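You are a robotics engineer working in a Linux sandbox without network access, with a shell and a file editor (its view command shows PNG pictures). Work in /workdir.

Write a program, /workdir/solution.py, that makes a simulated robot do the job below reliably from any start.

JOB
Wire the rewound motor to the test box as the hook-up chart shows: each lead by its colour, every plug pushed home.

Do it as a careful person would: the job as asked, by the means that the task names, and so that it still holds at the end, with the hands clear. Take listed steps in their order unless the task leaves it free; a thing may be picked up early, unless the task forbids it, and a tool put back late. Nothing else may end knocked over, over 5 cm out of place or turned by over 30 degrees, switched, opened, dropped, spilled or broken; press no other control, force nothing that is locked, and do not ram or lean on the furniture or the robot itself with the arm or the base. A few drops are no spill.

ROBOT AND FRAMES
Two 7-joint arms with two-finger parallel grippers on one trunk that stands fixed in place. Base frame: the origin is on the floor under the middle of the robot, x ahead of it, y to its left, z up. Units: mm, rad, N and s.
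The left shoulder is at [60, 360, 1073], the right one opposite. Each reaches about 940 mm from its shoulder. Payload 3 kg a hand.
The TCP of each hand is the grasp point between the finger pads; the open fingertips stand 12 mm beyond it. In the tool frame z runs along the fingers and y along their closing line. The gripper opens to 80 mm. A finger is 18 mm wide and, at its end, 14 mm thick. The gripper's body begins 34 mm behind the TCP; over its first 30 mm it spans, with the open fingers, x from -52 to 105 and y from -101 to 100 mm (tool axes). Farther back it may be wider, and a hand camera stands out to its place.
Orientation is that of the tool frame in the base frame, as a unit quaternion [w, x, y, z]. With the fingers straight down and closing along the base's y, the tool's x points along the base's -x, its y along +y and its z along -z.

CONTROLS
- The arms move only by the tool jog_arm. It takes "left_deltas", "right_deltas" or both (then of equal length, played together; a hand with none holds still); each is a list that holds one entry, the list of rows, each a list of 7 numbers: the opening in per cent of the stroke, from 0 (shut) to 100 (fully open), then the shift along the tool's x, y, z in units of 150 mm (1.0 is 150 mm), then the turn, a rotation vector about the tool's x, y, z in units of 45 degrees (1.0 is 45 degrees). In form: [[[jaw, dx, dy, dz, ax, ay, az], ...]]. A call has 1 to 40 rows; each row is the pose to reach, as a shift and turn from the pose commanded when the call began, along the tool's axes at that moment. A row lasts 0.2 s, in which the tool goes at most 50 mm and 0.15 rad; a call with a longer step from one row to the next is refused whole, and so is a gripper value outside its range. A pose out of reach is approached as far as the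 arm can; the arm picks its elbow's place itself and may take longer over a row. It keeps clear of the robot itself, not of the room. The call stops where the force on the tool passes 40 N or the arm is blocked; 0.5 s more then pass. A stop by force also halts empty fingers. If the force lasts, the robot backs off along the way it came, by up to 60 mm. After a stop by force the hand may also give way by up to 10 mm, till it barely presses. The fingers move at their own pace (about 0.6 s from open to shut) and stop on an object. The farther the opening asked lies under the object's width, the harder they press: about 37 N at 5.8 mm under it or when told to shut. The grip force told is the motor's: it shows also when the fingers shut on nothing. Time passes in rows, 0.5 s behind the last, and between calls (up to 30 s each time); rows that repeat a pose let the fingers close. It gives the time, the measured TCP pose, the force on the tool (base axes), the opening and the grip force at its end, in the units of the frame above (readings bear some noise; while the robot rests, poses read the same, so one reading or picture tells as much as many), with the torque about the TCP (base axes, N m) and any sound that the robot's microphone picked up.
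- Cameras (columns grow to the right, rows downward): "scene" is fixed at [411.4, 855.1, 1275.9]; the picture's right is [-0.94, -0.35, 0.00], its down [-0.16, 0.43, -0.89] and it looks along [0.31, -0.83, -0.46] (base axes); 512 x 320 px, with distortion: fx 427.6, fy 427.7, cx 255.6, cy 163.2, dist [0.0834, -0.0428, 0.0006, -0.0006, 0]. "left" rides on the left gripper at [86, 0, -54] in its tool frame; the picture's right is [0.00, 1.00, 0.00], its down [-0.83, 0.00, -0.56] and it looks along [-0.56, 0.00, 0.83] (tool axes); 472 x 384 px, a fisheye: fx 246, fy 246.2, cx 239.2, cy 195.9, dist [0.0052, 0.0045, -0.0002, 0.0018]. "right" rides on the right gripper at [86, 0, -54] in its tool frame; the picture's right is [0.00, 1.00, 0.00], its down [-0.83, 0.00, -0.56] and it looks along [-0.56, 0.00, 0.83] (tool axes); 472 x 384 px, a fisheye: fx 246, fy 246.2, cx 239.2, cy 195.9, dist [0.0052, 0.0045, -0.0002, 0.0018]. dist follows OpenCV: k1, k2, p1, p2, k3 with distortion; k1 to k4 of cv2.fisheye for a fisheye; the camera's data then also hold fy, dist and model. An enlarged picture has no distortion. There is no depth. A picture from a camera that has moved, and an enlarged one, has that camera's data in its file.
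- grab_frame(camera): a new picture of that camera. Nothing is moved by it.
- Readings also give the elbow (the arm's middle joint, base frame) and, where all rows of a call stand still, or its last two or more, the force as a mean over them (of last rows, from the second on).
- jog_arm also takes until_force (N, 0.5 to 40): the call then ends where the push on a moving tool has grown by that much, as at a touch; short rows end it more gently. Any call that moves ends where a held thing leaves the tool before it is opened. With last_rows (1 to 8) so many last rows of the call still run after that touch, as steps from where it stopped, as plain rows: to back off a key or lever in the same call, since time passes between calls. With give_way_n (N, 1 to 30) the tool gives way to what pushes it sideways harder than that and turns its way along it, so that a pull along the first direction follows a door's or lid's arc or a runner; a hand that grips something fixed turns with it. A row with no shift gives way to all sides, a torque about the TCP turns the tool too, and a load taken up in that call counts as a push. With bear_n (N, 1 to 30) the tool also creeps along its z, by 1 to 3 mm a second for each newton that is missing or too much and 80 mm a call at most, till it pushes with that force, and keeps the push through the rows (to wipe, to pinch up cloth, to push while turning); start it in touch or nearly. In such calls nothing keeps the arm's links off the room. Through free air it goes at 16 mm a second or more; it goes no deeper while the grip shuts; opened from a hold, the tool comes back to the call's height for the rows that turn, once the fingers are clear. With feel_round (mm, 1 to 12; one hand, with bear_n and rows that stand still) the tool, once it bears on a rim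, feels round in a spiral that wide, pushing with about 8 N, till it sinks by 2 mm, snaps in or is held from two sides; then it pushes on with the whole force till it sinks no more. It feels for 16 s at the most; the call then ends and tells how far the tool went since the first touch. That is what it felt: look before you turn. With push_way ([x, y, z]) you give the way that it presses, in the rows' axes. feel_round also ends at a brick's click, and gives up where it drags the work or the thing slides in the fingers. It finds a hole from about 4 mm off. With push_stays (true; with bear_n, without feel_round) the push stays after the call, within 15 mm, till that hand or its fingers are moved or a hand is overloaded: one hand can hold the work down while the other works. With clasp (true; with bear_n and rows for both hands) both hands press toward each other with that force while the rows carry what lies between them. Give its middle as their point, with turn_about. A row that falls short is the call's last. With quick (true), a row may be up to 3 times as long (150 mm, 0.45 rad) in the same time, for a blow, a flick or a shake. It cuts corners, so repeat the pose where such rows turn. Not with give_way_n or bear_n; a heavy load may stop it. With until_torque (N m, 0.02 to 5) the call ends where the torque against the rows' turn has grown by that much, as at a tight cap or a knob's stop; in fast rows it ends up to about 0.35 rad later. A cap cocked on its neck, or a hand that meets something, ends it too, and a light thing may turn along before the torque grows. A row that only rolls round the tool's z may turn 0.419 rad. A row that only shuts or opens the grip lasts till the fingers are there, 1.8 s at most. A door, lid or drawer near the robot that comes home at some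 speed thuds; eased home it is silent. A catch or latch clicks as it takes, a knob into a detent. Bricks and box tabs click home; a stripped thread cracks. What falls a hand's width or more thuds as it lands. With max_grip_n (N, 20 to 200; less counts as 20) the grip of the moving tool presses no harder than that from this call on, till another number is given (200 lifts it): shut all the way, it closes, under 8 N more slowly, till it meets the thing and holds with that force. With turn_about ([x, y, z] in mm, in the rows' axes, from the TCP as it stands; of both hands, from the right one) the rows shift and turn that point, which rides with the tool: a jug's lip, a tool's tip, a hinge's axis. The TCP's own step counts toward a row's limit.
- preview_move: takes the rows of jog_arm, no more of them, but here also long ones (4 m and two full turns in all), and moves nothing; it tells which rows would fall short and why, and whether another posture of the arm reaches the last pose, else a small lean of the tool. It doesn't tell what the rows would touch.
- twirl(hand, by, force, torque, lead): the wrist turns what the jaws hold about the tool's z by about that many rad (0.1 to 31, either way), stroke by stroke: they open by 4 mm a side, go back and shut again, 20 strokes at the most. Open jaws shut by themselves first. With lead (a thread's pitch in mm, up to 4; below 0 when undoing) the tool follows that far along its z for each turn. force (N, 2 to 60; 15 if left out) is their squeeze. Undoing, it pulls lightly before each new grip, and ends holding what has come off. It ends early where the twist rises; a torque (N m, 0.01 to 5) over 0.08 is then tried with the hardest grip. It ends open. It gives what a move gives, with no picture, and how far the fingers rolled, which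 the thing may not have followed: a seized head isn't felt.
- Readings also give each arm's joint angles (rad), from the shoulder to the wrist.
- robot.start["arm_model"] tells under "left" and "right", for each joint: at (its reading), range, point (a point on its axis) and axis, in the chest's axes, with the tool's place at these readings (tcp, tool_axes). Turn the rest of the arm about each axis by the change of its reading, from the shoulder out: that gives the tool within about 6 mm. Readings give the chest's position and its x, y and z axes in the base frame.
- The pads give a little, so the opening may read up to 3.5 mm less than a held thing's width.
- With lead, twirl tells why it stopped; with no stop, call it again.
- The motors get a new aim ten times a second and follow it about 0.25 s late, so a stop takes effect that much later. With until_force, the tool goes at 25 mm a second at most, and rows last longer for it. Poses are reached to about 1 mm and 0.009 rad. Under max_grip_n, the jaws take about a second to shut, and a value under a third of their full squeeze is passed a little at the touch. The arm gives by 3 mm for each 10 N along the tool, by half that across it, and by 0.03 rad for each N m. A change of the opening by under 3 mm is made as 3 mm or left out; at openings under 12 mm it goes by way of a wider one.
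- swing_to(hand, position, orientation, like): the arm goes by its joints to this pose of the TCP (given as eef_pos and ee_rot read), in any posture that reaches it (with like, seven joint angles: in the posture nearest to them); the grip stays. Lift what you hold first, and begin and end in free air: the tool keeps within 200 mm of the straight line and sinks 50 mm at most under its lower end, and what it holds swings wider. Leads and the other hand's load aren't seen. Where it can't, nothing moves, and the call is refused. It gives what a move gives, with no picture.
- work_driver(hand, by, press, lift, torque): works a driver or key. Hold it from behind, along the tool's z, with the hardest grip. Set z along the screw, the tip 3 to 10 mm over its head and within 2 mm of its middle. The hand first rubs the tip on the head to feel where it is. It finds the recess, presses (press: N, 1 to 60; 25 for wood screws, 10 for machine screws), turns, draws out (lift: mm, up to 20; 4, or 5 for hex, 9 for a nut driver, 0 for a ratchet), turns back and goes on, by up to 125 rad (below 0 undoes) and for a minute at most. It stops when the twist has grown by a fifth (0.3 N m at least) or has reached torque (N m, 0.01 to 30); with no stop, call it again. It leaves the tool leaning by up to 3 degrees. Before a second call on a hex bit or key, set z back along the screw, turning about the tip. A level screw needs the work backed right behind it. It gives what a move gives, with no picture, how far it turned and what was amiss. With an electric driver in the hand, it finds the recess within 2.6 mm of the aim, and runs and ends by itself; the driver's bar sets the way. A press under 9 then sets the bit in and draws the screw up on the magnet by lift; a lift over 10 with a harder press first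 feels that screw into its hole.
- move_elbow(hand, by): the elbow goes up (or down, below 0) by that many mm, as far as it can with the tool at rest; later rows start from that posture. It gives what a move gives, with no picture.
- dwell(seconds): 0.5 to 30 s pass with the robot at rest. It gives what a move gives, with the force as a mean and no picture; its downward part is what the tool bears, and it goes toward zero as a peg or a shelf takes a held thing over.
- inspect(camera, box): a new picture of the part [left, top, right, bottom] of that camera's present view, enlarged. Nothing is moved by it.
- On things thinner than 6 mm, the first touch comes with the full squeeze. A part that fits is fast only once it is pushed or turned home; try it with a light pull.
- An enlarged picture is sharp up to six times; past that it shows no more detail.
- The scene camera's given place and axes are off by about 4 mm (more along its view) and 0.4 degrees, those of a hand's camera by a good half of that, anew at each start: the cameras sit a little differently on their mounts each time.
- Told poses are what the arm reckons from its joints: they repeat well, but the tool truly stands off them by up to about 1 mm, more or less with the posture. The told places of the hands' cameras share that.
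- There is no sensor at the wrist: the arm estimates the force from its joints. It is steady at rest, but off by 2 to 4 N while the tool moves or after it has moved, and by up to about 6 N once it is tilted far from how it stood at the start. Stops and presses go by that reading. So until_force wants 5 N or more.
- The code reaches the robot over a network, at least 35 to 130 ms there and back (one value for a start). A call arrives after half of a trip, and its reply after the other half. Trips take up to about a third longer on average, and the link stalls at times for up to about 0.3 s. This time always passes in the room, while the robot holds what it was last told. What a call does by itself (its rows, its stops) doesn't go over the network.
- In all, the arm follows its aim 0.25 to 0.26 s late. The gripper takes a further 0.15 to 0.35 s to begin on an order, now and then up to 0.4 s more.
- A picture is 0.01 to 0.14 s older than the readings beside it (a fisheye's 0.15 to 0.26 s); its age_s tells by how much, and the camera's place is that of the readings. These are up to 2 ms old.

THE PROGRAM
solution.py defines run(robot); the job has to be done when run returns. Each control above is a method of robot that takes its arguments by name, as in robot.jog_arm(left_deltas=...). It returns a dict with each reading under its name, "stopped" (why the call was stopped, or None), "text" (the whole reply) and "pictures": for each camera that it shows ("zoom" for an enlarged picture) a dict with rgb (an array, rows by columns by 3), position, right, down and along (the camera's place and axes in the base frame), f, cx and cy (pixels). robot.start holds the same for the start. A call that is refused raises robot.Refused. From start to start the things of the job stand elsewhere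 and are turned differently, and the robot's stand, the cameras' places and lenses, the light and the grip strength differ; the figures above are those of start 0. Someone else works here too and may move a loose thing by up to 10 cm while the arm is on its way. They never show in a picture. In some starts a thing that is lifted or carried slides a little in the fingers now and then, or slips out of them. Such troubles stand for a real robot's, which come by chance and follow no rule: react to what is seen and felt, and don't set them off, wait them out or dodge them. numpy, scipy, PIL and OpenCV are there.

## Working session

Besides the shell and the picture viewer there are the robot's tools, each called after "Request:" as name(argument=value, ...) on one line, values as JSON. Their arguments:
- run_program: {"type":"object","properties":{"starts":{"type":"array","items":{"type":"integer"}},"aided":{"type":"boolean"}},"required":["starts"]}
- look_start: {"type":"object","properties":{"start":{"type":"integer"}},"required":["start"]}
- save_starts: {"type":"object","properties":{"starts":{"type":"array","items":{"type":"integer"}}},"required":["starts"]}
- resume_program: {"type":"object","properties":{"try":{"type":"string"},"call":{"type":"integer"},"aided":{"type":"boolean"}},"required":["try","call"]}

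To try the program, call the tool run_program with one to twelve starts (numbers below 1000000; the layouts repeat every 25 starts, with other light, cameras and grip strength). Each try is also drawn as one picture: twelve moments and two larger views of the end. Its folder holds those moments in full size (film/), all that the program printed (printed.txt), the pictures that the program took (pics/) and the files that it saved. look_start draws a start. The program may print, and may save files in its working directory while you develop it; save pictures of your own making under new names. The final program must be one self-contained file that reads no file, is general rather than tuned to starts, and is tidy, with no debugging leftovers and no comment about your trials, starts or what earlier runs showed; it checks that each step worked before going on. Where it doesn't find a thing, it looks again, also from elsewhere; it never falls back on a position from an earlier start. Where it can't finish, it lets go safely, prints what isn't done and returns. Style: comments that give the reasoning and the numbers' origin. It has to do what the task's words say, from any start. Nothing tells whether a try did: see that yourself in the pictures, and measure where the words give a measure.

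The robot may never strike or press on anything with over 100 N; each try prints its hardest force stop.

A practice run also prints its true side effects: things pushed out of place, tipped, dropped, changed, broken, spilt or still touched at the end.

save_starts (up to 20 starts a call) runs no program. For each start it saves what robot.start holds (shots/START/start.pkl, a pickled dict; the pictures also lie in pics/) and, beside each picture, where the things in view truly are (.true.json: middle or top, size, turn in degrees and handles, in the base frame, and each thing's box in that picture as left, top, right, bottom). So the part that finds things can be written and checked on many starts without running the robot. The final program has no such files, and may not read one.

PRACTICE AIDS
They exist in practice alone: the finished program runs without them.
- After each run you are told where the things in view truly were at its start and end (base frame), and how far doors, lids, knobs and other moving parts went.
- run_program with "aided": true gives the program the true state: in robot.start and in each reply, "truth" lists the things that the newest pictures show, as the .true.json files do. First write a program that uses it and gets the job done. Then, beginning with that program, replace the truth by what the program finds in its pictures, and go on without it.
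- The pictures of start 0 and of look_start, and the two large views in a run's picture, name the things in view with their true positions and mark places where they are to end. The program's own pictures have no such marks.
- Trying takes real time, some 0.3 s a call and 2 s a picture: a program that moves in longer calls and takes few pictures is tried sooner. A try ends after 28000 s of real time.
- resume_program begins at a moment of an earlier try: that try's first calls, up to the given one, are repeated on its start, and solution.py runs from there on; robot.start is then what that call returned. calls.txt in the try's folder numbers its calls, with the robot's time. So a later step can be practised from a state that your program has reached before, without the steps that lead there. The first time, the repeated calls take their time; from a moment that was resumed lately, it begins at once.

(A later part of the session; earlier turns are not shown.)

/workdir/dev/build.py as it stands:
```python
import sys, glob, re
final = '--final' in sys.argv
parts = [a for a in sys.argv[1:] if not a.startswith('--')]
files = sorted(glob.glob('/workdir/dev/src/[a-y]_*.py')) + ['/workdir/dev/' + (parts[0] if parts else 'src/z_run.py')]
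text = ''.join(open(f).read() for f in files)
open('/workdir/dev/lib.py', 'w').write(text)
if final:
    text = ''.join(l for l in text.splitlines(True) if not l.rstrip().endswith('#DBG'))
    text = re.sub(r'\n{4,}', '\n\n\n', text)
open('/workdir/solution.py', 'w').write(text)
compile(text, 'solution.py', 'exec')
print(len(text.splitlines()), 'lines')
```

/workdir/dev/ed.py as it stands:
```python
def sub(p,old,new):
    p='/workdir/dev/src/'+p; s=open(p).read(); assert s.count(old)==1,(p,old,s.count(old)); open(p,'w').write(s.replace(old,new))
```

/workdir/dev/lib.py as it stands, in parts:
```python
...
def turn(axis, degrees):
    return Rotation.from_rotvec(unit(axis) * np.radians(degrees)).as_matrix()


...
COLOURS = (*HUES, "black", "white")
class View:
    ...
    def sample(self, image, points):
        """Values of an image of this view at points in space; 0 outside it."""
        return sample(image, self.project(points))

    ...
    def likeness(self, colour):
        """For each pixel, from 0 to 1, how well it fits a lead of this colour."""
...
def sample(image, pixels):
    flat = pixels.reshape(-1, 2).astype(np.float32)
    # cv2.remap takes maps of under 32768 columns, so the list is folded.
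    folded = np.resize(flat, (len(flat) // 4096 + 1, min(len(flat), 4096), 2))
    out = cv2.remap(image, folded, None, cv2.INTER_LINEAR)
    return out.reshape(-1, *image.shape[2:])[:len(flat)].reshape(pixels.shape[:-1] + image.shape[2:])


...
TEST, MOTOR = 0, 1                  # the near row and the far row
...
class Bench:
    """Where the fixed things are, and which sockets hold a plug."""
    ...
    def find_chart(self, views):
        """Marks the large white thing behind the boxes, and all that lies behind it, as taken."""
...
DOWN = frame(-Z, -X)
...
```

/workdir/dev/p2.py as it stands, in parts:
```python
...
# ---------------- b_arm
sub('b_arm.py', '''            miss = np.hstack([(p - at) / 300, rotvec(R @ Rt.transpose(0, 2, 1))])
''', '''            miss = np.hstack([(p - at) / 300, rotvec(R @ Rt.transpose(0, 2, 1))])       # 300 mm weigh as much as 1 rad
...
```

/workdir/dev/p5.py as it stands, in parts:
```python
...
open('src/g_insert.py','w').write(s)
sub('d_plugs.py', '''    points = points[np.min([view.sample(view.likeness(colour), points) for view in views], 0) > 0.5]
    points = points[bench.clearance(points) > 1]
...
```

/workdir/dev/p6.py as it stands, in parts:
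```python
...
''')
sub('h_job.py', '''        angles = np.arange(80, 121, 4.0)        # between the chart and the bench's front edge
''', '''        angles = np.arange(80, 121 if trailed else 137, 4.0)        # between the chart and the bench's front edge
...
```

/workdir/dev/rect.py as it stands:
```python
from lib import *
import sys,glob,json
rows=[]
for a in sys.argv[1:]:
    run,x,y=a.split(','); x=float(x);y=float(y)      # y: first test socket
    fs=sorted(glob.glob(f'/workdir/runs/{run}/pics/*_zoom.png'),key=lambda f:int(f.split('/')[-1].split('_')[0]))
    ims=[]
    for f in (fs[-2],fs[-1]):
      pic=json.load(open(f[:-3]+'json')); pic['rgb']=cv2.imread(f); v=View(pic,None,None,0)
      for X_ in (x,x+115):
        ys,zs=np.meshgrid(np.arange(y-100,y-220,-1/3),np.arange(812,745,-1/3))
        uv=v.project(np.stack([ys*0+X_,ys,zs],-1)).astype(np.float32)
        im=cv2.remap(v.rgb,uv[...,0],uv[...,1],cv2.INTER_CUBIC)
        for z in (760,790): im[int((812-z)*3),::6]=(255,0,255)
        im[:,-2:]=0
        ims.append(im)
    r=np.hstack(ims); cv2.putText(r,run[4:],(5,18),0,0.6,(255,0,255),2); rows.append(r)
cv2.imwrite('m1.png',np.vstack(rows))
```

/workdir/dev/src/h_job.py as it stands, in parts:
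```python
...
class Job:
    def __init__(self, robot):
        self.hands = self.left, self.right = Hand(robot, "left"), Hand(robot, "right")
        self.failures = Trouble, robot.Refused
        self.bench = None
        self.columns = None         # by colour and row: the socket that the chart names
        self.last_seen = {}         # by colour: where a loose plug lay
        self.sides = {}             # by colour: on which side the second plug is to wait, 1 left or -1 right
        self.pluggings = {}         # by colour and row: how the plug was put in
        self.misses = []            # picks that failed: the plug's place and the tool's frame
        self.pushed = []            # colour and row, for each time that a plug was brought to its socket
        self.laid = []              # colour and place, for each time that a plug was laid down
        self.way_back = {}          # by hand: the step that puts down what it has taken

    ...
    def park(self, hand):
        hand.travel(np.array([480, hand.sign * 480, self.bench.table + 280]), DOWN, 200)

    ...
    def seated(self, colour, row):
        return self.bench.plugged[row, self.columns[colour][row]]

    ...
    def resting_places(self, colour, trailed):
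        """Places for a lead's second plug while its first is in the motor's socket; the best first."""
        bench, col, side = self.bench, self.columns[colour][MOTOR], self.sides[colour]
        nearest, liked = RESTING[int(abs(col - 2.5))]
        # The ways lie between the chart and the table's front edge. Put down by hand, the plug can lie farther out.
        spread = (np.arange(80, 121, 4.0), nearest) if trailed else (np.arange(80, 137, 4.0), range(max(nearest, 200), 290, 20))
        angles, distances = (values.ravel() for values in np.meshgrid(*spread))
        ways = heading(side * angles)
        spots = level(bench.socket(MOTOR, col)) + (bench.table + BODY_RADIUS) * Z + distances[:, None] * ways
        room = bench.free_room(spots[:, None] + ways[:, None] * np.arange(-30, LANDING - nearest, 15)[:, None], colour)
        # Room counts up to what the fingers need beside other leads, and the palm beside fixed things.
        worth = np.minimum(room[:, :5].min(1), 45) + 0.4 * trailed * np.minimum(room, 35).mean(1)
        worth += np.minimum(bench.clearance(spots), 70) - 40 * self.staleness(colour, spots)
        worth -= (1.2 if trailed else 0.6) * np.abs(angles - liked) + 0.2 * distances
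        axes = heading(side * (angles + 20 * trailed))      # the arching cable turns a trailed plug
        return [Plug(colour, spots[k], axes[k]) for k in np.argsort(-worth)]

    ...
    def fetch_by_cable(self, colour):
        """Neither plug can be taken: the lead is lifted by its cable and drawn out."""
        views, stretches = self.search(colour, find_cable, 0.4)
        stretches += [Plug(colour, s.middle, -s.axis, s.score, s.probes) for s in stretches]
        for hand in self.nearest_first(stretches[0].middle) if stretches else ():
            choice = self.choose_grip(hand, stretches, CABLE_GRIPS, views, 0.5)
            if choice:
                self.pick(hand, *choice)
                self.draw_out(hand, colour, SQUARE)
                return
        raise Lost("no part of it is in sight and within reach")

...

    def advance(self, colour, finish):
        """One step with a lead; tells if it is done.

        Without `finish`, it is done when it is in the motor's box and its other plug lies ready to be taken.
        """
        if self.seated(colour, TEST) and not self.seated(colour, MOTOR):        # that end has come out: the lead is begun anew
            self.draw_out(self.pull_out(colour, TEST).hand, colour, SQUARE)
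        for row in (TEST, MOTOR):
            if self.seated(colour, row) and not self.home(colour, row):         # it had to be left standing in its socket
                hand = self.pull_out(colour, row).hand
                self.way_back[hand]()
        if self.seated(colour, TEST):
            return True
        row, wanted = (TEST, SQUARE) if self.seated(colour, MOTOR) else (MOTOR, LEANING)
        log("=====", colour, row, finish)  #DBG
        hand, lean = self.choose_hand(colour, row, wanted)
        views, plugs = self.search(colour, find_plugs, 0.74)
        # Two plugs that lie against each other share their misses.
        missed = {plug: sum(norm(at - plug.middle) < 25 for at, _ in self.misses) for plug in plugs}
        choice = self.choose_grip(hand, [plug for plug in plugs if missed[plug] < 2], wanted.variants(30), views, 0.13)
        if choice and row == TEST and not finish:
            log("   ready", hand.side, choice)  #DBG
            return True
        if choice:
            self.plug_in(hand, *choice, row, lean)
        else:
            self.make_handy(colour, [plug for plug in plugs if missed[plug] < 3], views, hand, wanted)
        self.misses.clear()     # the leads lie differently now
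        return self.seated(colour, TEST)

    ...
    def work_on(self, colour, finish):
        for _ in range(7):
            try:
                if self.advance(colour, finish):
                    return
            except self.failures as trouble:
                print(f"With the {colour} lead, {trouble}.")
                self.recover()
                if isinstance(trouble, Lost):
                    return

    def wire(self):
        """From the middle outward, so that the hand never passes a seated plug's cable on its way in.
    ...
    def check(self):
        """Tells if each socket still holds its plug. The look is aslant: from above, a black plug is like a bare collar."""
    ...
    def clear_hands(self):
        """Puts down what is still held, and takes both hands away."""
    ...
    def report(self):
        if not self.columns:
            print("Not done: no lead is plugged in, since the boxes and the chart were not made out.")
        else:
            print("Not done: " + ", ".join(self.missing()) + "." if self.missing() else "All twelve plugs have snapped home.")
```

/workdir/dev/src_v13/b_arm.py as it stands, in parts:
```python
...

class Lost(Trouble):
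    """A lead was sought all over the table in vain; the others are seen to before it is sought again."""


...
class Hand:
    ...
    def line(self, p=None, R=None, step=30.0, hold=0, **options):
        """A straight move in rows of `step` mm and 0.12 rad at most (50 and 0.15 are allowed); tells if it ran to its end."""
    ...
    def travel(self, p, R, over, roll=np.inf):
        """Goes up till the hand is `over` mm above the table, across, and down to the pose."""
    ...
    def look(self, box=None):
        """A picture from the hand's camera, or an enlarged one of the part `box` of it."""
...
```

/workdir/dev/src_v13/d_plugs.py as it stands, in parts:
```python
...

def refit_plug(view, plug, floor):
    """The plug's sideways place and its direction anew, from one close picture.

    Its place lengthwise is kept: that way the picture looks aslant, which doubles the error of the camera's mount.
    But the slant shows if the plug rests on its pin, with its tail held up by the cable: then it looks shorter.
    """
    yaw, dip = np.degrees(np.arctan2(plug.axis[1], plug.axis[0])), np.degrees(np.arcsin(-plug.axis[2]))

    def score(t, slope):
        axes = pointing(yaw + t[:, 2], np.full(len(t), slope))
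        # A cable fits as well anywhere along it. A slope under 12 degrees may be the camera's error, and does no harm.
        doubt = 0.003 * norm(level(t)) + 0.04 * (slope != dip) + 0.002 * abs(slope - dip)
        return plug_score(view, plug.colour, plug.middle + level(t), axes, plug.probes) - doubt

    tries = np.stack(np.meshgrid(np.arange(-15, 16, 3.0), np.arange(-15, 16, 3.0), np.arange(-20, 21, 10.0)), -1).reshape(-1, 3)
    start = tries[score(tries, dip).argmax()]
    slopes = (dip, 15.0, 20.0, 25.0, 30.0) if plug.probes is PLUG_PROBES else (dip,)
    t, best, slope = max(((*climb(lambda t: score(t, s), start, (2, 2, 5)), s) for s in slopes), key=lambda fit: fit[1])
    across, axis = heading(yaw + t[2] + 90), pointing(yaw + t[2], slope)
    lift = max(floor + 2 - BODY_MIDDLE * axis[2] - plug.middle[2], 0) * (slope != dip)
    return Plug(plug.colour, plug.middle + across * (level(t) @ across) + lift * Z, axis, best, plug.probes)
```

View /workdir/dev/m1.png

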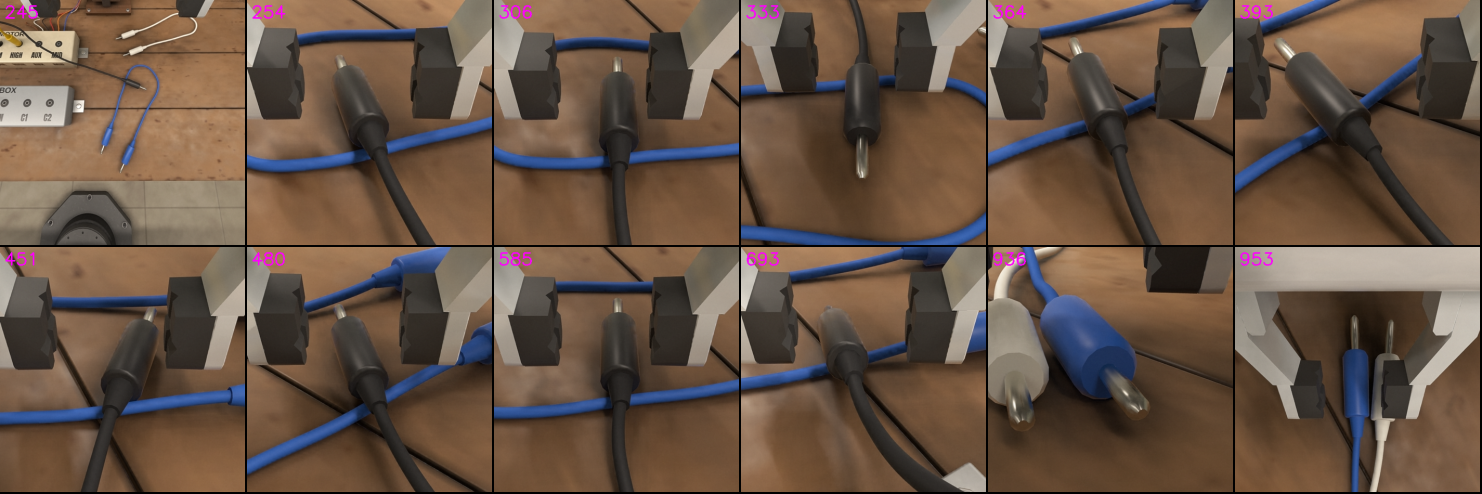

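```bash
cd /workdir/dev; grep -n "Lost" src/*.py; python3 - <<'E'
from ed import sub
sub('b_arm.py','''class Lost(Trouble):
    """A lead was sought all over the table in vain; the others are seen to before it is sought again."""''','''class Later(Trouble):
    """Nothing can be done with a lead as things lie; the others are seen to before its next turn."""''')
sub('h_job.py','raise Lost("no part','raise Later("no part')
sub('h_job.py','isinstance(trouble, Lost)','isinstance(trouble, Later)')
sub('d_plugs.py','''def refit_plug(view, plug, floor):''','''def hangs_over(views, colour, plug):
    """Tells if a lead of this colour runs through the air over a plug or its tail, where the fingers would come down."""
    cells = np.stack(np.meshgrid(np.arange(-40, 21, 2.0), np.arange(-16, 17, 2.0), np.arange(20, 110, 3.0)), -1)
    points = plug.middle + cells @ [plug.axis, np.cross(Z, plug.axis), Z]
    # 20 cells are as large as 20 mm of cable.
    return np.sum(np.min([view.sample(view.likeness(colour), points) for view in views], 0) > 0.5) > 20


def refit_plug(view, plug, floor):''')
sub('h_job.py','''        self.way_back = {}          # by hand''','''        self.put_off = set()        # the colours that have once let another lead go first
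        self.way_back = {}          # by hand''')
sub('h_job.py','''    def advance(self, colour, finish):''','''    def give_way(self, plug, views):
        """A waiting lead that hangs over a plug goes first; dragged along, its own plug might fall between the boxes."""
        for other in COLOURS:
            waits = other != plug.colour and self.seated(other, MOTOR) and not self.seated(other, TEST)
            if waits and plug.colour not in self.put_off and hangs_over(views, other, plug):
                self.put_off.add(plug.colour)
                raise Later(f"the {other} one hangs in the way and goes first")

    def advance(self, colour, finish):''')
sub('h_job.py','''        # Two plugs that lie against each other share their misses.
''','''        if plugs and row == TEST and finish:
            self.give_way(plugs[0], views)
        # Two plugs that lie against each other share their misses.
''')
sub('h_job.py','''        worth -= (1.2 if trailed''','''        if not trailed:     # where leads lie everywhere, at least the fingers' own place is to be free
            worth += 2 * np.minimum(room[:, 1:3].min(1), 15)
        worth -= (1.2 if trailed''')
E
cat > r17.py <<'E'


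def run(robot):
    job = Job(robot)
    job.bench = bench = job.left.bench = job.right.bench = Bench(np.array([647.0, 0, 760]), 0)
    job.columns = {'red': (0, 1), 'blue': (1, 5), 'yellow': (2, 3), 'black': (3, 2), 'green': (4, 0), 'white': (5, 4)}
    job.sides = dict(red=1, green=1, yellow=1, blue=-1, black=-1, white=-1)
    bench.plugged[1] = True
    bench.plugged[0, 2:4] = True
    class P: home = True
    for c in COLOURS:
        for r in (0, 1): job.pluggings[c, r] = P, None
    job.last_seen = dict(blue=np.array([752., -225, 726]), white=np.array([630., -290, 726]), green=np.array([745., 240, 726]), red=np.array([690., 220, 726]))
    job.park(job.right)
    job.left.travel(bench.origin + (60, 200, 260), DOWN, 200)
    job.left.line(hold=1, jaw=80)
    bench.find_chart([job.left.look()])
    for _ in range(2):
        job.wire()
        if job.check():
            break
    job.clear_hands()
    job.report()
E
python3 build.py r17.py
```

```text
src/b_arm.py:13:class Lost(Trouble):
src/h_job.py:410:        raise Lost("no part of it is in sight and within reach")
src/h_job.py:482:                if isinstance(trouble, Lost):
1920 lines
```

Request:
resume_program(try="082_start17", call=493)

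```text
start 17: the program ran to its end; ended at 1307 s after 252 calls; force stops 0; side effects: none; picture: runs/083_start17/film.png
truly, at the start (base frame, mm): red test lead middle [532.0, 301.0, 722.0]; red plug middle [556.0, 198.0, 726.0], turned -155.0 degrees; red plug middle [595.0, 217.0, 726.0], turned -155.0 degrees; blue test lead middle [636.0, -332.0, 723.0]; blue plug middle [573.0, -248.0, 726.0], turned -166.0 degrees; blue plug middle [613.0, -229.0, 726.0], turned 137.0 degrees; yellow test lead middle [687.0, 334.0, 722.0]; yellow plug middle [650.0, 235.0, 726.0], turned -5.0 degrees; yellow plug middle [693.0, 229.0, 726.0], turned 163.0 degrees; black test lead middle [749.0, -271.0, 727.0]; black plug middle [670.0, -203.0, 726.0], turned -149.0 degrees; black plug middle [704.0, -176.0, 726.0], turned 41.0 degrees; green test lead middle [835.0, 320.0, 722.0]; green plug middle [783.0, 229.0, 726.0], turned -12.0 degrees; green plug middle [825.0, 215.0, 726.0], turned 156.0 degrees; white test lead middle [797.0, -361.0, 722.0]
truly, at the end (base frame, mm): red test lead middle [737.0, 104.0, 788.0]; red plug middle [762.0, 60.0, 772.0], turned 151.0 degrees; red plug middle [647.0, 100.0, 772.0], turned -49.0 degrees; blue test lead middle [724.0, -13.0, 842.0]; blue plug middle [762.0, -100.0, 772.0], turned 24.0 degrees; blue plug middle [647.0, 60.0, 772.0], turned -80.0 degrees; yellow test lead middle [726.0, 15.0, 847.0]; yellow plug middle [762.0, -20.0, 772.0], turned 171.0 degrees; yellow plug middle [647.0, 20.0, 772.0], turned -11.0 degrees; black test lead middle [728.0, -26.0, 834.0]; black plug middle [762.0, 20.0, 772.0], turned 22.0 degrees; black plug middle [647.0, -20.0, 772.0], turned 170.0 degrees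; green test lead middle [719.0, 21.0, 832.0]; green plug middle [762.0, 100.0, 772.0], turned 155.0 degrees; green plug middle [647.0, -60.0, 772.0], turned -89.0 degrees; white test lead middle [731.0, -123.0, 814.0]
With the blue lead, the white one hangs in the way and goes first.
All twelve plugs have snapped home.
```

```bash
cd /workdir/dev; python3 rect.py 083_start17,647,100; python3 build.py; cat ev.sh; ls ../runs | sed 's/.*start//' | sort -n | uniq | tr '\n' ' '
```

```text
1915 lines
for d in /workdir/runs/$1_*; do echo "== $(basename $d)"; W=400 ./lg2.sh $(basename $d) | grep -E "!|sweep|draw|clear 0\.[0-4]|misses [3-9]" | grep -v -E "check|DONE" | sed 's/ | s \[.*| IN/ IN/' | cut -c1-200; done
0 1 3 8 12 13 14 15 16 17 18 19 20 21 22 23 24 25 26 27 28 29 30 31 32 33 34 35 36 37 38 39 40 41 50 53 55 56 57 59 60 61 63 64 66 84 88 100 101 102 103 104 105 106 107 108 109 110 111 113 125 126 127 128 130 131 132 133 134 135 154 158 161 175 176 177 178 179 180 181 182 184 185 186 202 203 207 208 209 210 226 230 233 234 236 258 259 261 512 613 
```

View /workdir/dev/m1.png

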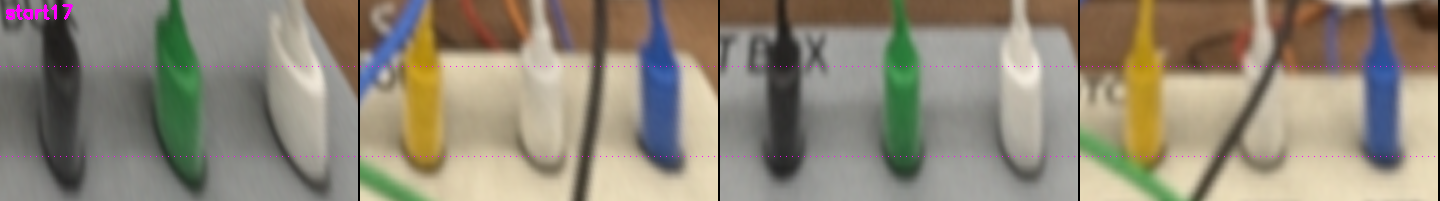

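Request:
run_program(starts=[42,43,44,45,46,47,48,49,67,72,613,17])

```text
start 42: the program ran to its end; ended at 1300 s after 709 calls; force stops 0; side effects: none; picture: runs/084_start42/film.png
truly, at the start (base frame, mm): red test lead middle [532.0, 301.0, 722.0]; red plug middle [556.0, 198.0, 726.0], turned -155.0 degrees; red plug middle [595.0, 217.0, 726.0], turned -155.0 degrees; blue test lead middle [636.0, -332.0, 723.0]; blue plug middle [573.0, -248.0, 726.0], turned -166.0 degrees; blue plug middle [613.0, -229.0, 726.0], turned 137.0 degrees; yellow test lead middle [687.0, 334.0, 722.0]; yellow plug middle [650.0, 235.0, 726.0], turned -5.0 degrees; yellow plug middle [693.0, 229.0, 726.0], turned 163.0 degrees; black test lead middle [749.0, -271.0, 727.0]; black plug middle [670.0, -203.0, 726.0], turned -149.0 degrees; black plug middle [704.0, -176.0, 726.0], turned 41.0 degrees; green test lead middle [835.0, 320.0, 722.0]; green plug middle [783.0, 229.0, 726.0], turned -12.0 degrees; green plug middle [825.0, 215.0, 726.0], turned 156.0 degrees; white test lead middle [797.0, -361.0, 722.0]
truly, at the end (base frame, mm): red test lead middle [736.0, 104.0, 788.0]; red plug middle [762.0, 60.0, 772.0], turned 152.0 degrees; red plug middle [647.0, 100.0, 772.0], turned -47.0 degrees; blue test lead middle [729.0, -9.0, 839.0]; blue plug middle [647.0, 60.0, 772.0], turned 49.0 degrees; blue plug middle [762.0, -100.0, 772.0], turned 15.0 degrees; yellow test lead middle [727.0, 16.0, 849.0]; yellow plug middle [762.0, -20.0, 772.0], turned 165.0 degrees; yellow plug middle [647.0, 20.0, 772.0], turned -4.0 degrees; black test lead middle [734.0, -30.0, 834.0]; black plug middle [762.0, 20.0, 772.0], turned 17.0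 degrees; black plug middle [647.0, -20.0, 772.0], turned 175.0 degrees; green test lead middle [715.0, 23.0, 836.0]; green plug middle [762.0, 100.0, 772.0], turned 151.0 degrees; green plug middle [647.0, -60.0, 772.0], turned -81.0 degrees; white test lead middle [711.0, -68.0, 783.0]
The chart asks for red from test socket 1 to motor socket 2; yellow from test socket 3 to motor socket 4; green from test socket 5 to motor socket 1; blue from test socket 2 to motor socket 6; black from test socket 4 to motor socket 3; white from test socket 6 to motor socket 5 (counted from the left).
All twelve plugs have snapped home.

start 43: the program ran to its end; ended at 1351 s after 756 calls; force stops 0; side effects: none; picture: runs/084_start43/film.png
truly, at the start (base frame, mm): red test lead middle [611.0, 410.0, 722.0]; red plug middle [590.0, 307.0, 726.0], turned 6.0 degrees; red plug middle [634.0, 307.0, 726.0], turned 168.0 degrees; blue test lead middle [567.0, -236.0, 723.0]; blue plug middle [548.0, -133.0, 726.0], turned 168.0 degrees; blue plug middle [592.0, -134.0, 726.0], turned 111.0 degrees; yellow test lead middle [739.0, 382.0, 722.0]; yellow plug middle [675.0, 298.0, 726.0], turned -21.0 degrees; yellow plug middle [715.0, 279.0, 726.0], turned 147.0 degrees; black test lead middle [647.0, -317.0, 723.0]; black plug middle [648.0, -212.0, 726.0], turned 157.0 degrees; black plug middle [691.0, -221.0, 726.0], turned -5.0 degrees; green test lead middle [881.0, 304.0, 722.0]; green plug middle [818.0, 221.0, 726.0], turned -19.0 degrees; green plug middle [857.0, 202.0, 726.0], turned 149.0 degrees; white test lead middle [717.0, -255.0, 722.0]
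truly, at the end (base frame, mm): red test lead middle [738.0, 152.0, 789.0]; red plug middle [762.0, 110.0, 772.0], turned 153.0 degrees; red plug middle [647.0, 150.0, 772.0], turned -45.0 degrees; blue test lead middle [723.0, 40.0, 830.0]; blue plug middle [762.0, -50.0, 772.0], turned 19.0 degrees; blue plug middle [647.0, 110.0, 772.0], turned -93.0 degrees; yellow test lead middle [716.0, 51.0, 840.0]; yellow plug middle [762.0, 30.0, 772.0], turned 164.0 degrees; yellow plug middle [647.0, 70.0, 772.0], turned 9.0 degrees; black test lead middle [739.0, 12.0, 813.0]; black plug middle [762.0, 70.0, 772.0], turned 12.0 degrees; black plug middle [647.0, 30.0, 772.0], turned 153.0 degrees; green test lead middle [726.0, 55.0, 836.0]; green plug middle [762.0, 150.0, 772.0], turned 148.0 degrees; green plug middle [647.0, -10.0, 772.0], turned -80.0 degrees; white test lead middle [737.0, -55.0, 788.0]
The chart asks for red from test socket 1 to motor socket 2; yellow from test socket 3 to motor socket 4; green from test socket 5 to motor socket 1; blue from test socket 2 to motor socket 6; black from test socket 4 to motor socket 3; white from test socket 6 to motor socket 5 (counted from the left).
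With the black lead, something lies under the fingers beside the black plug.
With the black lead, something lies under the fingers beside the black plug.
All twelve plugs have snapped home.

start 44: the program ran to its end; ended at 1252 s after 710 calls; force stops 0; side effects: none; picture: runs/084_start44/film.png
truly, at the start (base frame, mm): red test lead middle [583.0, 306.0, 722.0]; red plug middle [587.0, 201.0, 726.0], turned 20.0 degrees; red plug middle [629.0, 212.0, 726.0], turned -178.0 degrees; blue test lead middle [616.0, -385.0, 723.0]; blue plug middle [558.0, -297.0, 726.0], turned -170.0 degrees; blue plug middle [599.0, -281.0, 726.0], turned 135.0 degrees; yellow test lead middle [671.0, 313.0, 722.0]; yellow plug middle [680.0, 208.0, 726.0], turned 21.0 degrees; yellow plug middle [722.0, 221.0, 726.0], turned -171.0 degrees; black test lead middle [707.0, -352.0, 723.0]; black plug middle [687.0, -249.0, 726.0], turned 168.0 degrees; black plug middle [731.0, -250.0, 726.0], turned 8.0 degrees; green test lead middle [810.0, 331.0, 722.0]; green plug middle [769.0, 234.0, 726.0], turned -5.0 degrees; green plug middle [812.0, 226.0, 726.0], turned 163.0 degrees; white test lead middle [793.0, -384.0, 723.0]
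truly, at the end (base frame, mm): red test lead middle [737.0, 57.0, 788.0]; red plug middle [762.0, 10.0, 772.0], turned 169.0 degrees; red plug middle [647.0, 50.0, 772.0], turned -59.0 degrees; blue test lead middle [714.0, -72.0, 834.0]; blue plug middle [762.0, -150.0, 772.0], turned 26.0 degrees; blue plug middle [647.0, 10.0, 772.0], turned -84.0 degrees; yellow test lead middle [730.0, -35.0, 848.0]; yellow plug middle [762.0, -70.0, 772.0], turned 171.0 degrees; yellow plug middle [647.0, -30.0, 772.0], turned -8.0 degrees; black test lead middle [734.0, -64.0, 848.0]; black plug middle [762.0, -30.0, 772.0], turned 25.0 degrees; black plug middle [647.0, -70.0, 772.0], turned 172.0 degrees; green test lead middle [718.0, -27.0, 835.0]; green plug middle [762.0, 50.0, 772.0], turned 167.0 degrees; green plug middle [647.0, -110.0, 772.0], turned -95.0 degrees; white test lead middle [710.0, -131.0, 778.0]
The chart asks for red from test socket 1 to motor socket 2; yellow from test socket 3 to motor socket 4; green from test socket 5 to motor socket 1; blue from test socket 2 to motor socket 6; black from test socket 4 to motor socket 3; white from test socket 6 to motor socket 5 (counted from the left).
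All twelve plugs have snapped home.

start 45: the program ran to its end; ended at 1654 s after 926 calls; force stops 0; side effects: none; picture: runs/084_start45/film.png
truly, at the start (base frame, mm): red test lead middle [625.0, 350.0, 724.0]; red plug middle [564.0, 265.0, 726.0], turned 153.0 degrees; red plug middle [603.0, 248.0, 726.0], turned -19.0 degrees; blue test lead middle [614.0, -275.0, 724.0]; blue plug middle [560.0, -180.0, 726.0], turned 21.0 degrees; blue plug middle [593.0, -179.0, 726.0], turned 25.0 degrees; yellow test lead middle [680.0, 351.0, 723.0]; yellow plug middle [661.0, 247.0, 726.0], turned 1.0 degrees; yellow plug middle [704.0, 248.0, 726.0], turned 8.0 degrees; black test lead middle [645.0, -285.0, 723.0]; black plug middle [675.0, -169.0, 726.0], turned 159.0 degrees; black plug middle [719.0, -225.0, 726.0], turned 150.0 degrees; green test lead middle [861.0, 405.0, 722.0]; green plug middle [787.0, 329.0, 726.0], turned -26.0 degrees; green plug middle [824.0, 306.0, 726.0], turned 142.0 degrees; white test lead middle [766.0, -334.0, 723.0]
truly, at the end (base frame, mm): red test lead middle [738.0, 154.0, 789.0]; red plug middle [762.0, 110.0, 772.0], turned 161.0 degrees; red plug middle [647.0, 150.0, 772.0], turned -49.0 degrees; blue test lead middle [721.0, 36.0, 848.0]; blue plug middle [762.0, -50.0, 772.0], turned -150.0 degrees; blue plug middle [647.0, 110.0, 772.0], turned -114.0 degrees; yellow test lead middle [713.0, 36.0, 840.0]; yellow plug middle [762.0, 30.0, 772.0], turned 173.0 degrees; yellow plug middle [647.0, 70.0, 772.0], turned -26.0 degrees; black test lead middle [732.0, 18.0, 794.0]; black plug middle [762.0, 70.0, 772.0], turned 9.0 degrees; black plug middle [647.0, 30.0, 772.0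], turned -14.0 degrees; green test lead middle [723.0, 66.0, 834.0]; green plug middle [762.0, 150.0, 772.0], turned 168.0 degrees; green plug middle [647.0, -10.0, 772.0], turned -88.0 degrees; white test lead middle [733.0, -58.0, 786.0]
The chart asks for red from test socket 1 to motor socket 2; yellow from test socket 3 to motor socket 4; green from test socket 5 to motor socket 1; blue from test socket 2 to motor socket 6; black from test socket 4 to motor socket 3; white from test socket 6 to motor socket 5 (counted from the left).
The plug in motor socket 5 snapped in freely, but its foot was not seen to be down.
With the blue lead, something lies under the fingers beside the blue plug.
With the blue lead, the plug has slipped in the fingers.
With the blue lead, the white one hangs in the way and goes first.
With the white lead, something lies under the fingers beside the white plug.
With the white lead, something lies under the fingers beside the white plug.
All twelve plugs have snapped home.

start 46: the program ran to its end; ended at 2003 s after 1059 calls; force stops 0; side effects: none; picture: runs/084_start46/film.png
truly, at the start (base frame, mm): red test lead middle [628.0, 302.0, 723.0]; red plug middle [562.0, 226.0, 726.0], turned -28.0 degrees; red plug middle [596.0, 197.0, 726.0], turned -26.0 degrees; blue test lead middle [613.0, -301.0, 723.0]; blue plug middle [562.0, -209.0, 726.0], turned -177.0 degrees; blue plug middle [604.0, -196.0, 726.0], turned 176.0 degrees; yellow test lead middle [666.0, 341.0, 723.0]; yellow plug middle [646.0, 237.0, 726.0], turned -120.0 degrees; yellow plug middle [689.0, 238.0, 726.0], turned 154.0 degrees; black test lead middle [665.0, -328.0, 725.0]; black plug middle [672.0, -220.0, 726.0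], turned -9.0 degrees; black plug middle [708.0, -236.0, 726.0], turned -14.0 degrees; green test lead middle [875.0, 314.0, 722.0]; green plug middle [811.0, 231.0, 726.0], turned -20.0 degrees; green plug middle [851.0, 212.0, 726.0], turned 149.0 degrees; white test lead middle [737.0, -318.0, 724.0]
truly, at the end (base frame, mm): red test lead middle [727.0, 80.0, 837.0]; red plug middle [762.0, 60.0, 772.0], turned -9.0 degrees; red plug middle [647.0, 100.0, 772.0], turned -60.0 degrees; blue test lead middle [706.0, -45.0, 808.0]; blue plug middle [762.0, -100.0, 772.0], turned 10.0 degrees; blue plug middle [647.0, 60.0, 772.0], turned -131.0 degrees; yellow test lead middle [720.0, 53.0, 826.0]; yellow plug middle [647.0, 20.0, 772.0], turned -170.0 degrees; yellow plug middle [762.0, -20.0, 772.0], turned 170.0 degrees; black test lead middle [732.0, -32.0, 829.0]; black plug middle [762.0, 20.0, 772.0], turned 20.0 degrees; black plug middle [647.0, -20.0, 772.0], turned -154.0 degrees; green test lead middle [709.0, 40.0, 812.0]; green plug middle [762.0, 100.0, 772.0], turned 151.0 degrees; green plug middle [647.0, -60.0, 772.0], turned -99.0 degrees; white test lead middle [716.0, -95.0, 855.0]
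The chart asks for red from test socket 1 to motor socket 2; yellow from test socket 3 to motor socket 4; green from test socket 5 to motor socket 1; blue from test socket 2 to motor socket 6; black from test socket 4 to motor socket 3; white from test socket 6 to motor socket 5 (counted from the left).
With the yellow lead, the plug has slipped in the fingers.
With the yellow lead, the plug would not come out again.
With the yellow lead, the plug would not come out again.
With the yellow lead, the plug would not come out again.
With the yellow lead, the plug would not come out again.
With the yellow lead, the plug would not come out again.
With the yellow lead, the plug would not come out again.
With the yellow lead, the plug would not come out again.
With the yellow lead, the plug would not come out again.
With the yellow lead, the plug would not come out again.
With the yellow lead, the plug would not come out again.
With the yellow lead, the plug would not come out again.
With the yellow lead, the plug would not come out again.
With the yellow lead, the plug would not come out again.
With the yellow lead, something lies under the fingers beside the yellow plug.
With the yellow lead, the yellow plug is not where it was seen.
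All twelve plugs have snapped home.

start 47: the program ran to its end; ended at 1693 s after 923 calls; force stops 0; side effects: none; picture: runs/084_start47/film.png
truly, at the start (base frame, mm): red test lead middle [654.0, 222.0, 723.0]; red plug middle [602.0, 127.0, 726.0], turned 161.0 degrees; red plug middle [648.0, 119.0, 726.0], turned 161.0 degrees; blue test lead middle [621.0, -434.0, 723.0]; blue plug middle [610.0, -329.0, 726.0], turned 163.0 degrees; blue plug middle [654.0, -334.0, 726.0], turned 106.0 degrees; yellow test lead middle [709.0, 245.0, 723.0]; yellow plug middle [715.0, 140.0, 726.0], turned 13.0 degrees; yellow plug middle [758.0, 151.0, 726.0], turned 17.0 degrees; black test lead middle [759.0, -397.0, 724.0]; black plug middle [706.0, -305.0, 726.0], turned 21.0 degrees; black plug middle [749.0, -292.0, 726.0], turned -164.0 degrees; green test lead middle [832.0, 216.0, 722.0]; green plug middle [839.0, 111.0, 726.0], turned 22.0 degrees; green plug middle [881.0, 123.0, 726.0], turned -170.0 degrees; white test lead middle [816.0, -412.0, 723.0]
truly, at the end (base frame, mm): red test lead middle [772.0, -16.0, 833.0]; red plug middle [812.0, -40.0, 772.0], turned -9.0 degrees; red plug middle [697.0, 0.0, 772.0], turned -46.0 degrees; blue test lead middle [762.0, -141.0, 810.0]; blue plug middle [812.0, -200.0, 772.0], turned 23.0 degrees; blue plug middle [697.0, -40.0, 772.0], turned -100.0 degrees; yellow test lead middle [787.0, -65.0, 793.0]; yellow plug middle [812.0, -120.0, 772.0], turned -165.0 degrees; yellow plug middle [697.0, -80.0, 772.0], turned -152.0 degrees; black test lead middle [786.0, -136.0, 816.0]; black plug middle [812.0, -80.0, 772.0], turned 19.0 degrees; black plug middle [697.0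, -120.0, 772.0], turned 170.0 degrees; green test lead middle [757.0, -55.0, 806.0]; green plug middle [812.0, 0.0, 772.0], turned 170.0 degrees; green plug middle [697.0, -160.0, 772.0], turned -45.0 degrees; white test lead middle [761.0, -138.0, 828.0]
The chart asks for red from test socket 1 to motor socket 2; yellow from test socket 3 to motor socket 4; green from test socket 5 to motor socket 1; blue from test socket 2 to motor socket 6; black from test socket 4 to motor socket 3; white from test socket 6 to motor socket 5 (counted from the left).
The plug in motor socket 2 snapped in freely, but its foot was not seen to be down.
With the blue lead, the white one hangs in the way and goes first.
With the white lead, something lies under the fingers beside the white plug.
All twelve plugs have snapped home.

start 48: the program ran to its end; ended at 1544 s after 836 calls; force stops 0; side effects: none; picture: runs/084_start48/film.png
truly, at the start (base frame, mm): red test lead middle [632.0, 202.0, 722.0]; red plug middle [624.0, 97.0, 726.0], turned 14.0 degrees; red plug middle [668.0, 103.0, 726.0], turned 175.0 degrees; blue test lead middle [594.0, -393.0, 722.0]; blue plug middle [610.0, -289.0, 726.0], turned -13.0 degrees; blue plug middle [651.0, -305.0, 726.0], turned 105.0 degrees; yellow test lead middle [702.0, 234.0, 722.0]; yellow plug middle [710.0, 129.0, 726.0], turned 20.0 degrees; yellow plug middle [752.0, 141.0, 726.0], turned -171.0 degrees; black test lead middle [722.0, -468.0, 725.0]; black plug middle [687.0, -380.0, 726.0], turned 179.0 degrees; black plug middle [733.0, -353.0, 726.0], turned -2.0 degrees; green test lead middle [885.0, 192.0, 722.0]; green plug middle [847.0, 93.0, 726.0], turned -3.0 degrees; green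 plug middle [890.0, 86.0, 726.0], turned 165.0 degrees; white test lead middle [750.0, -461.0, 723.0]
truly, at the end (base frame, mm): red test lead middle [786.0, 6.0, 787.0]; red plug middle [812.0, -40.0, 772.0], turned 167.0 degrees; red plug middle [697.0, 0.0, 772.0], turned -58.0 degrees; blue test lead middle [775.0, -111.0, 829.0]; blue plug middle [812.0, -200.0, 772.0], turned 12.0 degrees; blue plug middle [697.0, -40.0, 772.0], turned -80.0 degrees; yellow test lead middle [785.0, -68.0, 829.0]; yellow plug middle [812.0, -120.0, 772.0], turned 152.0 degrees; yellow plug middle [697.0, -80.0, 772.0], turned 6.0 degrees; black test lead middle [782.0, -134.0, 795.0]; black plug middle [812.0, -80.0, 772.0], turned 8.0 degrees; black plug middle [697.0, -120.0, 772.0], turned -38.0 degrees; green test lead middle [760.0, -65.0, 821.0]; green plug middle [697.0, -160.0, 772.0], turned 128.0 degrees; green plug middle [812.0, 0.0, 772.0], turned 156.0 degrees; white test lead middle [786.0, -219.0, 815.0]
The chart asks for red from test socket 1 to motor socket 2; yellow from test socket 3 to motor socket 4; green from test socket 5 to motor socket 1; blue from test socket 2 to motor socket 6; black from test socket 4 to motor socket 3; white from test socket 6 to motor socket 5 (counted from the left).
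All twelve plugs have snapped home.

start 49: the program ran to its end; ended at 1341 s after 729 calls; force stops 0; side effects: none; picture: runs/084_start49/film.png
truly, at the start (base frame, mm): red test lead middle [650.0, 298.0, 722.0]; red plug middle [587.0, 213.0, 726.0], turned -13.0 degrees; red plug middle [627.0, 195.0, 726.0], turned 118.0 degrees; blue test lead middle [626.0, -382.0, 723.0]; blue plug middle [588.0, -284.0, 726.0], turned 178.0 degrees; blue plug middle [631.0, -277.0, 726.0], turned 123.0 degrees; yellow test lead middle [696.0, 314.0, 724.0]; yellow plug middle [685.0, 210.0, 726.0], turned 4.0 degrees; yellow plug middle [729.0, 213.0, 726.0], turned 8.0 degrees; black test lead middle [696.0, -366.0, 723.0]; black plug middle [666.0, -265.0, 726.0], turned 174.0 degrees; black plug middle [709.0, -261.0, 726.0], turned 14.0 degrees; green test lead middle [845.0, 193.0, 722.0]; green plug middle [823.0, 90.0, 726.0], turned 6.0 degrees; green plug middle [867.0, 90.0, 726.0], turned 174.0 degrees; white test lead middle [833.0, -349.0, 723.0]
truly, at the end (base frame, mm): red test lead middle [739.0, 52.0, 789.0]; red plug middle [762.0, 10.0, 772.0], turned 161.0 degrees; red plug middle [647.0, 50.0, 772.0], turned -59.0 degrees; blue test lead middle [734.0, -58.0, 837.0]; blue plug middle [647.0, 10.0, 772.0], turned 41.0 degrees; blue plug middle [762.0, -150.0, 772.0], turned 28.0 degrees; yellow test lead middle [724.0, -23.0, 839.0]; yellow plug middle [762.0, -70.0, 772.0], turned 171.0 degrees; yellow plug middle [647.0, -30.0, 772.0], turned 8.0 degrees; black test lead middle [736.0, -87.0, 827.0]; black plug middle [762.0, -30.0, 772.0], turned 23.0 degrees; black plug middle [647.0, -70.0, 772.0],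 turned 168.0 degrees; green test lead middle [723.0, -36.0, 842.0]; green plug middle [762.0, 50.0, 772.0], turned 167.0 degrees; green plug middle [647.0, -110.0, 772.0], turned -99.0 degrees; white test lead middle [739.0, -152.0, 790.0]
The chart asks for red from test socket 1 to motor socket 2; yellow from test socket 3 to motor socket 4; green from test socket 5 to motor socket 1; blue from test socket 2 to motor socket 6; black from test socket 4 to motor socket 3; white from test socket 6 to motor socket 5 (counted from the left).
All twelve plugs have snapped home.

start 67: the program ran to its end; ended at 1321 s after 739 calls; force stops 0; side effects: none; picture: runs/084_start67/film.png
truly, at the start (base frame, mm): red test lead middle [532.0, 300.0, 722.0]; red plug middle [556.0, 198.0, 726.0], turned -155.0 degrees; red plug middle [595.0, 216.0, 726.0], turned -155.0 degrees; blue test lead middle [636.0, -332.0, 723.0]; blue plug middle [573.0, -248.0, 726.0], turned -166.0 degrees; blue plug middle [613.0, -229.0, 726.0], turned 137.0 degrees; yellow test lead middle [687.0, 334.0, 722.0]; yellow plug middle [650.0, 235.0, 726.0], turned -5.0 degrees; yellow plug middle [693.0, 228.0, 726.0], turned 163.0 degrees; black test lead middle [748.0, -271.0, 727.0]; black plug middle [670.0, -203.0, 726.0], turned -149.0 degrees; black plug middle [704.0, -176.0, 726.0], turned 41.0 degrees; green test lead middle [835.0, 320.0, 722.0]; green plug middle [783.0, 228.0, 726.0], turned -12.0 degrees; green plug middle [825.0, 215.0, 726.0], turned 156.0 degrees; white test lead middle [797.0, -362.0, 722.0]
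truly, at the end (base frame, mm): red test lead middle [737.0, 103.0, 788.0]; red plug middle [762.0, 60.0, 772.0], turned 152.0 degrees; red plug middle [647.0, 100.0, 772.0], turned -56.0 degrees; blue test lead middle [703.0, -47.0, 809.0]; blue plug middle [762.0, -100.0, 772.0], turned 19.0 degrees; blue plug middle [647.0, 60.0, 772.0], turned -135.0 degrees; yellow test lead middle [714.0, 7.0, 841.0]; yellow plug middle [762.0, -20.0, 772.0], turned 169.0 degrees; yellow plug middle [647.0, 20.0, 772.0], turned -7.0 degrees; black test lead middle [735.0, -30.0, 830.0]; black plug middle [762.0, 20.0, 772.0], turned 7.0 degrees; black plug middle [647.0, -20.0, 772.0], turned 176.0 degrees; green test lead middle [723.0, 12.0, 840.0]; green plug middle [762.0, 100.0, 772.0], turned 170.0 degrees; green plug middle [647.0, -60.0, 772.0], turned -98.0 degrees; white test lead middle [715.0, -86.0, 786.0]
The chart asks for red from test socket 1 to motor socket 2; yellow from test socket 3 to motor socket 4; green from test socket 5 to motor socket 1; blue from test socket 2 to motor socket 6; black from test socket 4 to motor socket 3; white from test socket 6 to motor socket 5 (counted from the left).
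All twelve plugs have snapped home.

start 72: the program ran to its end; ended at 1688 s after 915 calls; force stops 0; side effects: none; picture: runs/084_start72/film.png
truly, at the start (base frame, mm): red test lead middle [654.0, 222.0, 723.0]; red plug middle [602.0, 127.0, 726.0], turned 161.0 degrees; red plug middle [648.0, 119.0, 726.0], turned 161.0 degrees; blue test lead middle [621.0, -434.0, 723.0]; blue plug middle [610.0, -329.0, 726.0], turned 163.0 degrees; blue plug middle [654.0, -334.0, 726.0], turned 106.0 degrees; yellow test lead middle [709.0, 245.0, 723.0]; yellow plug middle [715.0, 140.0, 726.0], turned 13.0 degrees; yellow plug middle [758.0, 151.0, 726.0], turned 17.0 degrees; black test lead middle [759.0, -397.0, 724.0]; black plug middle [706.0, -305.0, 726.0], turned 21.0 degrees; black plug middle [749.0, -292.0, 726.0], turned -164.0 degrees; green test lead middle [832.0, 216.0, 722.0]; green plug middle [839.0, 111.0, 726.0], turned 22.0 degrees; green plug middle [881.0, 123.0, 726.0], turned -170.0 degrees; white test lead middle [816.0, -412.0, 723.0]
truly, at the end (base frame, mm): red test lead middle [769.0, -26.0, 814.0]; red plug middle [812.0, -40.0, 772.0], turned -9.0 degrees; red plug middle [697.0, 0.0, 772.0], turned -23.0 degrees; blue test lead middle [751.0, -144.0, 810.0]; blue plug middle [812.0, -200.0, 772.0], turned 26.0 degrees; blue plug middle [697.0, -40.0, 772.0], turned -137.0 degrees; yellow test lead middle [776.0, -119.0, 829.0]; yellow plug middle [812.0, -120.0, 772.0], turned -165.0 degrees; yellow plug middle [697.0, -80.0, 772.0], turned 10.0 degrees; black test lead middle [785.0, -136.0, 825.0]; black plug middle [812.0, -80.0, 772.0], turned 19.0 degrees; black plug middle [697.0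, -120.0, 772.0], turned 172.0 degrees; green test lead middle [758.0, -57.0, 804.0]; green plug middle [812.0, 0.0, 772.0], turned 166.0 degrees; green plug middle [697.0, -160.0, 772.0], turned -67.0 degrees; white test lead middle [793.0, -214.0, 823.0]
The chart asks for red from test socket 1 to motor socket 2; yellow from test socket 3 to motor socket 4; green from test socket 5 to motor socket 1; blue from test socket 2 to motor socket 6; black from test socket 4 to motor socket 3; white from test socket 6 to motor socket 5 (counted from the left).
With the white lead, something lies under the fingers beside the white plug.
With the white lead, something lies under the fingers beside the white plug.
With the white lead, something lies under the fingers beside the white plug.
With the white lead, something lies under the fingers beside the white plug.
With the blue lead, something lies under the fingers beside the blue plug.
With the blue lead, something lies under the fingers beside the blue plug.
With the blue lead, something lies under the fingers beside the blue plug.
All twelve plugs have snapped home.

start 613: the program ran to its end; ended at 1503 s after 859 calls; force stops 0; side effects: none; picture: runs/084_start613/film.png
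truly, at the start (base frame, mm): red test lead middle [583.0, 354.0, 722.0]; red plug middle [549.0, 254.0, 726.0], turned -1.0 degrees; red plug middle [593.0, 249.0, 726.0], turned 161.0 degrees; blue test lead middle [597.0, -288.0, 724.0]; blue plug middle [551.0, -187.0, 726.0], turned 15.0 degrees; blue plug middle [597.0, -188.0, 726.0], turned -166.0 degrees; yellow test lead middle [695.0, 356.0, 722.0]; yellow plug middle [654.0, 259.0, 726.0], turned -7.0 degrees; yellow plug middle [697.0, 251.0, 726.0], turned 161.0 degrees; black test lead middle [662.0, -286.0, 723.0]; black plug middle [648.0, -187.0, 726.0], turned 176.0 degrees; black plug middle [690.0, -180.0, 726.0], turned 173.0 degrees; green test lead middle [832.0, 403.0, 722.0]; green plug middle [768.0, 319.0, 726.0], turned -20.0 degrees; green plug middle [808.0, 300.0, 726.0], turned 148.0 degrees; white test lead middle [820.0, -293.0, 723.0]
truly, at the end (base frame, mm): red test lead middle [738.0, 154.0, 789.0]; red plug middle [762.0, 110.0, 772.0], turned 166.0 degrees; red plug middle [647.0, 150.0, 772.0], turned -49.0 degrees; blue test lead middle [707.0, 10.0, 795.0]; blue plug middle [762.0, -50.0, 772.0], turned 10.0 degrees; blue plug middle [647.0, 110.0, 772.0], turned -131.0 degrees; yellow test lead middle [738.0, 87.0, 813.0]; yellow plug middle [762.0, 30.0, 772.0], turned 165.0 degrees; yellow plug middle [647.0, 70.0, 772.0], turned 0.0 degrees; black test lead middle [723.0, 65.0, 810.0]; black plug middle [762.0, 70.0, 772.0], turned 8.0 degrees; black plug middle [647.0, 30.0, 772.0], turned 33.0 degrees; green test lead middle [712.0, 91.0, 805.0]; green plug middle [762.0, 150.0, 772.0], turned 151.0 degrees; green plug middle [647.0, -10.0, 772.0], turned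 -79.0 degrees; white test lead middle [733.0, -57.0, 785.0]
The chart asks for red from test socket 1 to motor socket 2; yellow from test socket 3 to motor socket 4; green from test socket 5 to motor socket 1; blue from test socket 2 to motor socket 6; black from test socket 4 to motor socket 3; white from test socket 6 to motor socket 5 (counted from the left).
With the black lead, something lies under the fingers beside the black plug.
With the black lead, something lies under the fingers beside the black plug.
All twelve plugs have snapped home.

start 17: the program ran to its end; ended at 1435 s after 803 calls; force stops 0; side effects: none; picture: runs/084_start17/film.png
truly, at the start (base frame, mm): red test lead middle [532.0, 301.0, 722.0]; red plug middle [556.0, 198.0, 726.0], turned -155.0 degrees; red plug middle [595.0, 217.0, 726.0], turned -155.0 degrees; blue test lead middle [636.0, -332.0, 723.0]; blue plug middle [573.0, -248.0, 726.0], turned -166.0 degrees; blue plug middle [613.0, -229.0, 726.0], turned 137.0 degrees; yellow test lead middle [687.0, 334.0, 722.0]; yellow plug middle [650.0, 235.0, 726.0], turned -5.0 degrees; yellow plug middle [693.0, 229.0, 726.0], turned 163.0 degrees; black test lead middle [749.0, -271.0, 727.0]; black plug middle [670.0, -203.0, 726.0], turned -149.0 degrees; black plug middle [704.0, -176.0, 726.0], turned 41.0 degrees; green test lead middle [835.0, 320.0, 722.0]; green plug middle [783.0, 229.0, 726.0], turned -12.0 degrees; green plug middle [825.0, 215.0, 726.0], turned 156.0 degrees; white test lead middle [797.0, -361.0, 722.0]
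truly, at the end (base frame, mm): red test lead middle [736.0, 108.0, 788.0]; red plug middle [762.0, 60.0, 772.0], turned 151.0 degrees; red plug middle [647.0, 100.0, 772.0], turned 1.0 degrees; blue test lead middle [728.0, -10.0, 835.0]; blue plug middle [762.0, -100.0, 772.0], turned 27.0 degrees; blue plug middle [647.0, 60.0, 772.0], turned -96.0 degrees; yellow test lead middle [726.0, 29.0, 836.0]; yellow plug middle [762.0, -20.0, 772.0], turned 169.0 degrees; yellow plug middle [647.0, 20.0, 772.0], turned -5.0 degrees; black test lead middle [725.0, -25.0, 836.0]; black plug middle [762.0, 20.0, 772.0], turned 18.0 degrees; black plug middle [647.0, -20.0, 772.0], turned 169.0 degrees; green test lead middle [727.0, 11.0, 838.0]; green plug middle [762.0, 100.0, 772.0], turned 165.0 degrees; green plug middle [647.0, -60.0, 772.0], turned -99.0 degrees; white test lead middle [725.0, -78.0, 794.0]
The chart asks for red from test socket 1 to motor socket 2; yellow from test socket 3 to motor socket 4; green from test socket 5 to motor socket 1; blue from test socket 2 to motor socket 6; black from test socket 4 to motor socket 3; white from test socket 6 to motor socket 5 (counted from the left).
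With the red lead, the plug sits too far aslant in the fingers.
All twelve plugs have snapped home.
```

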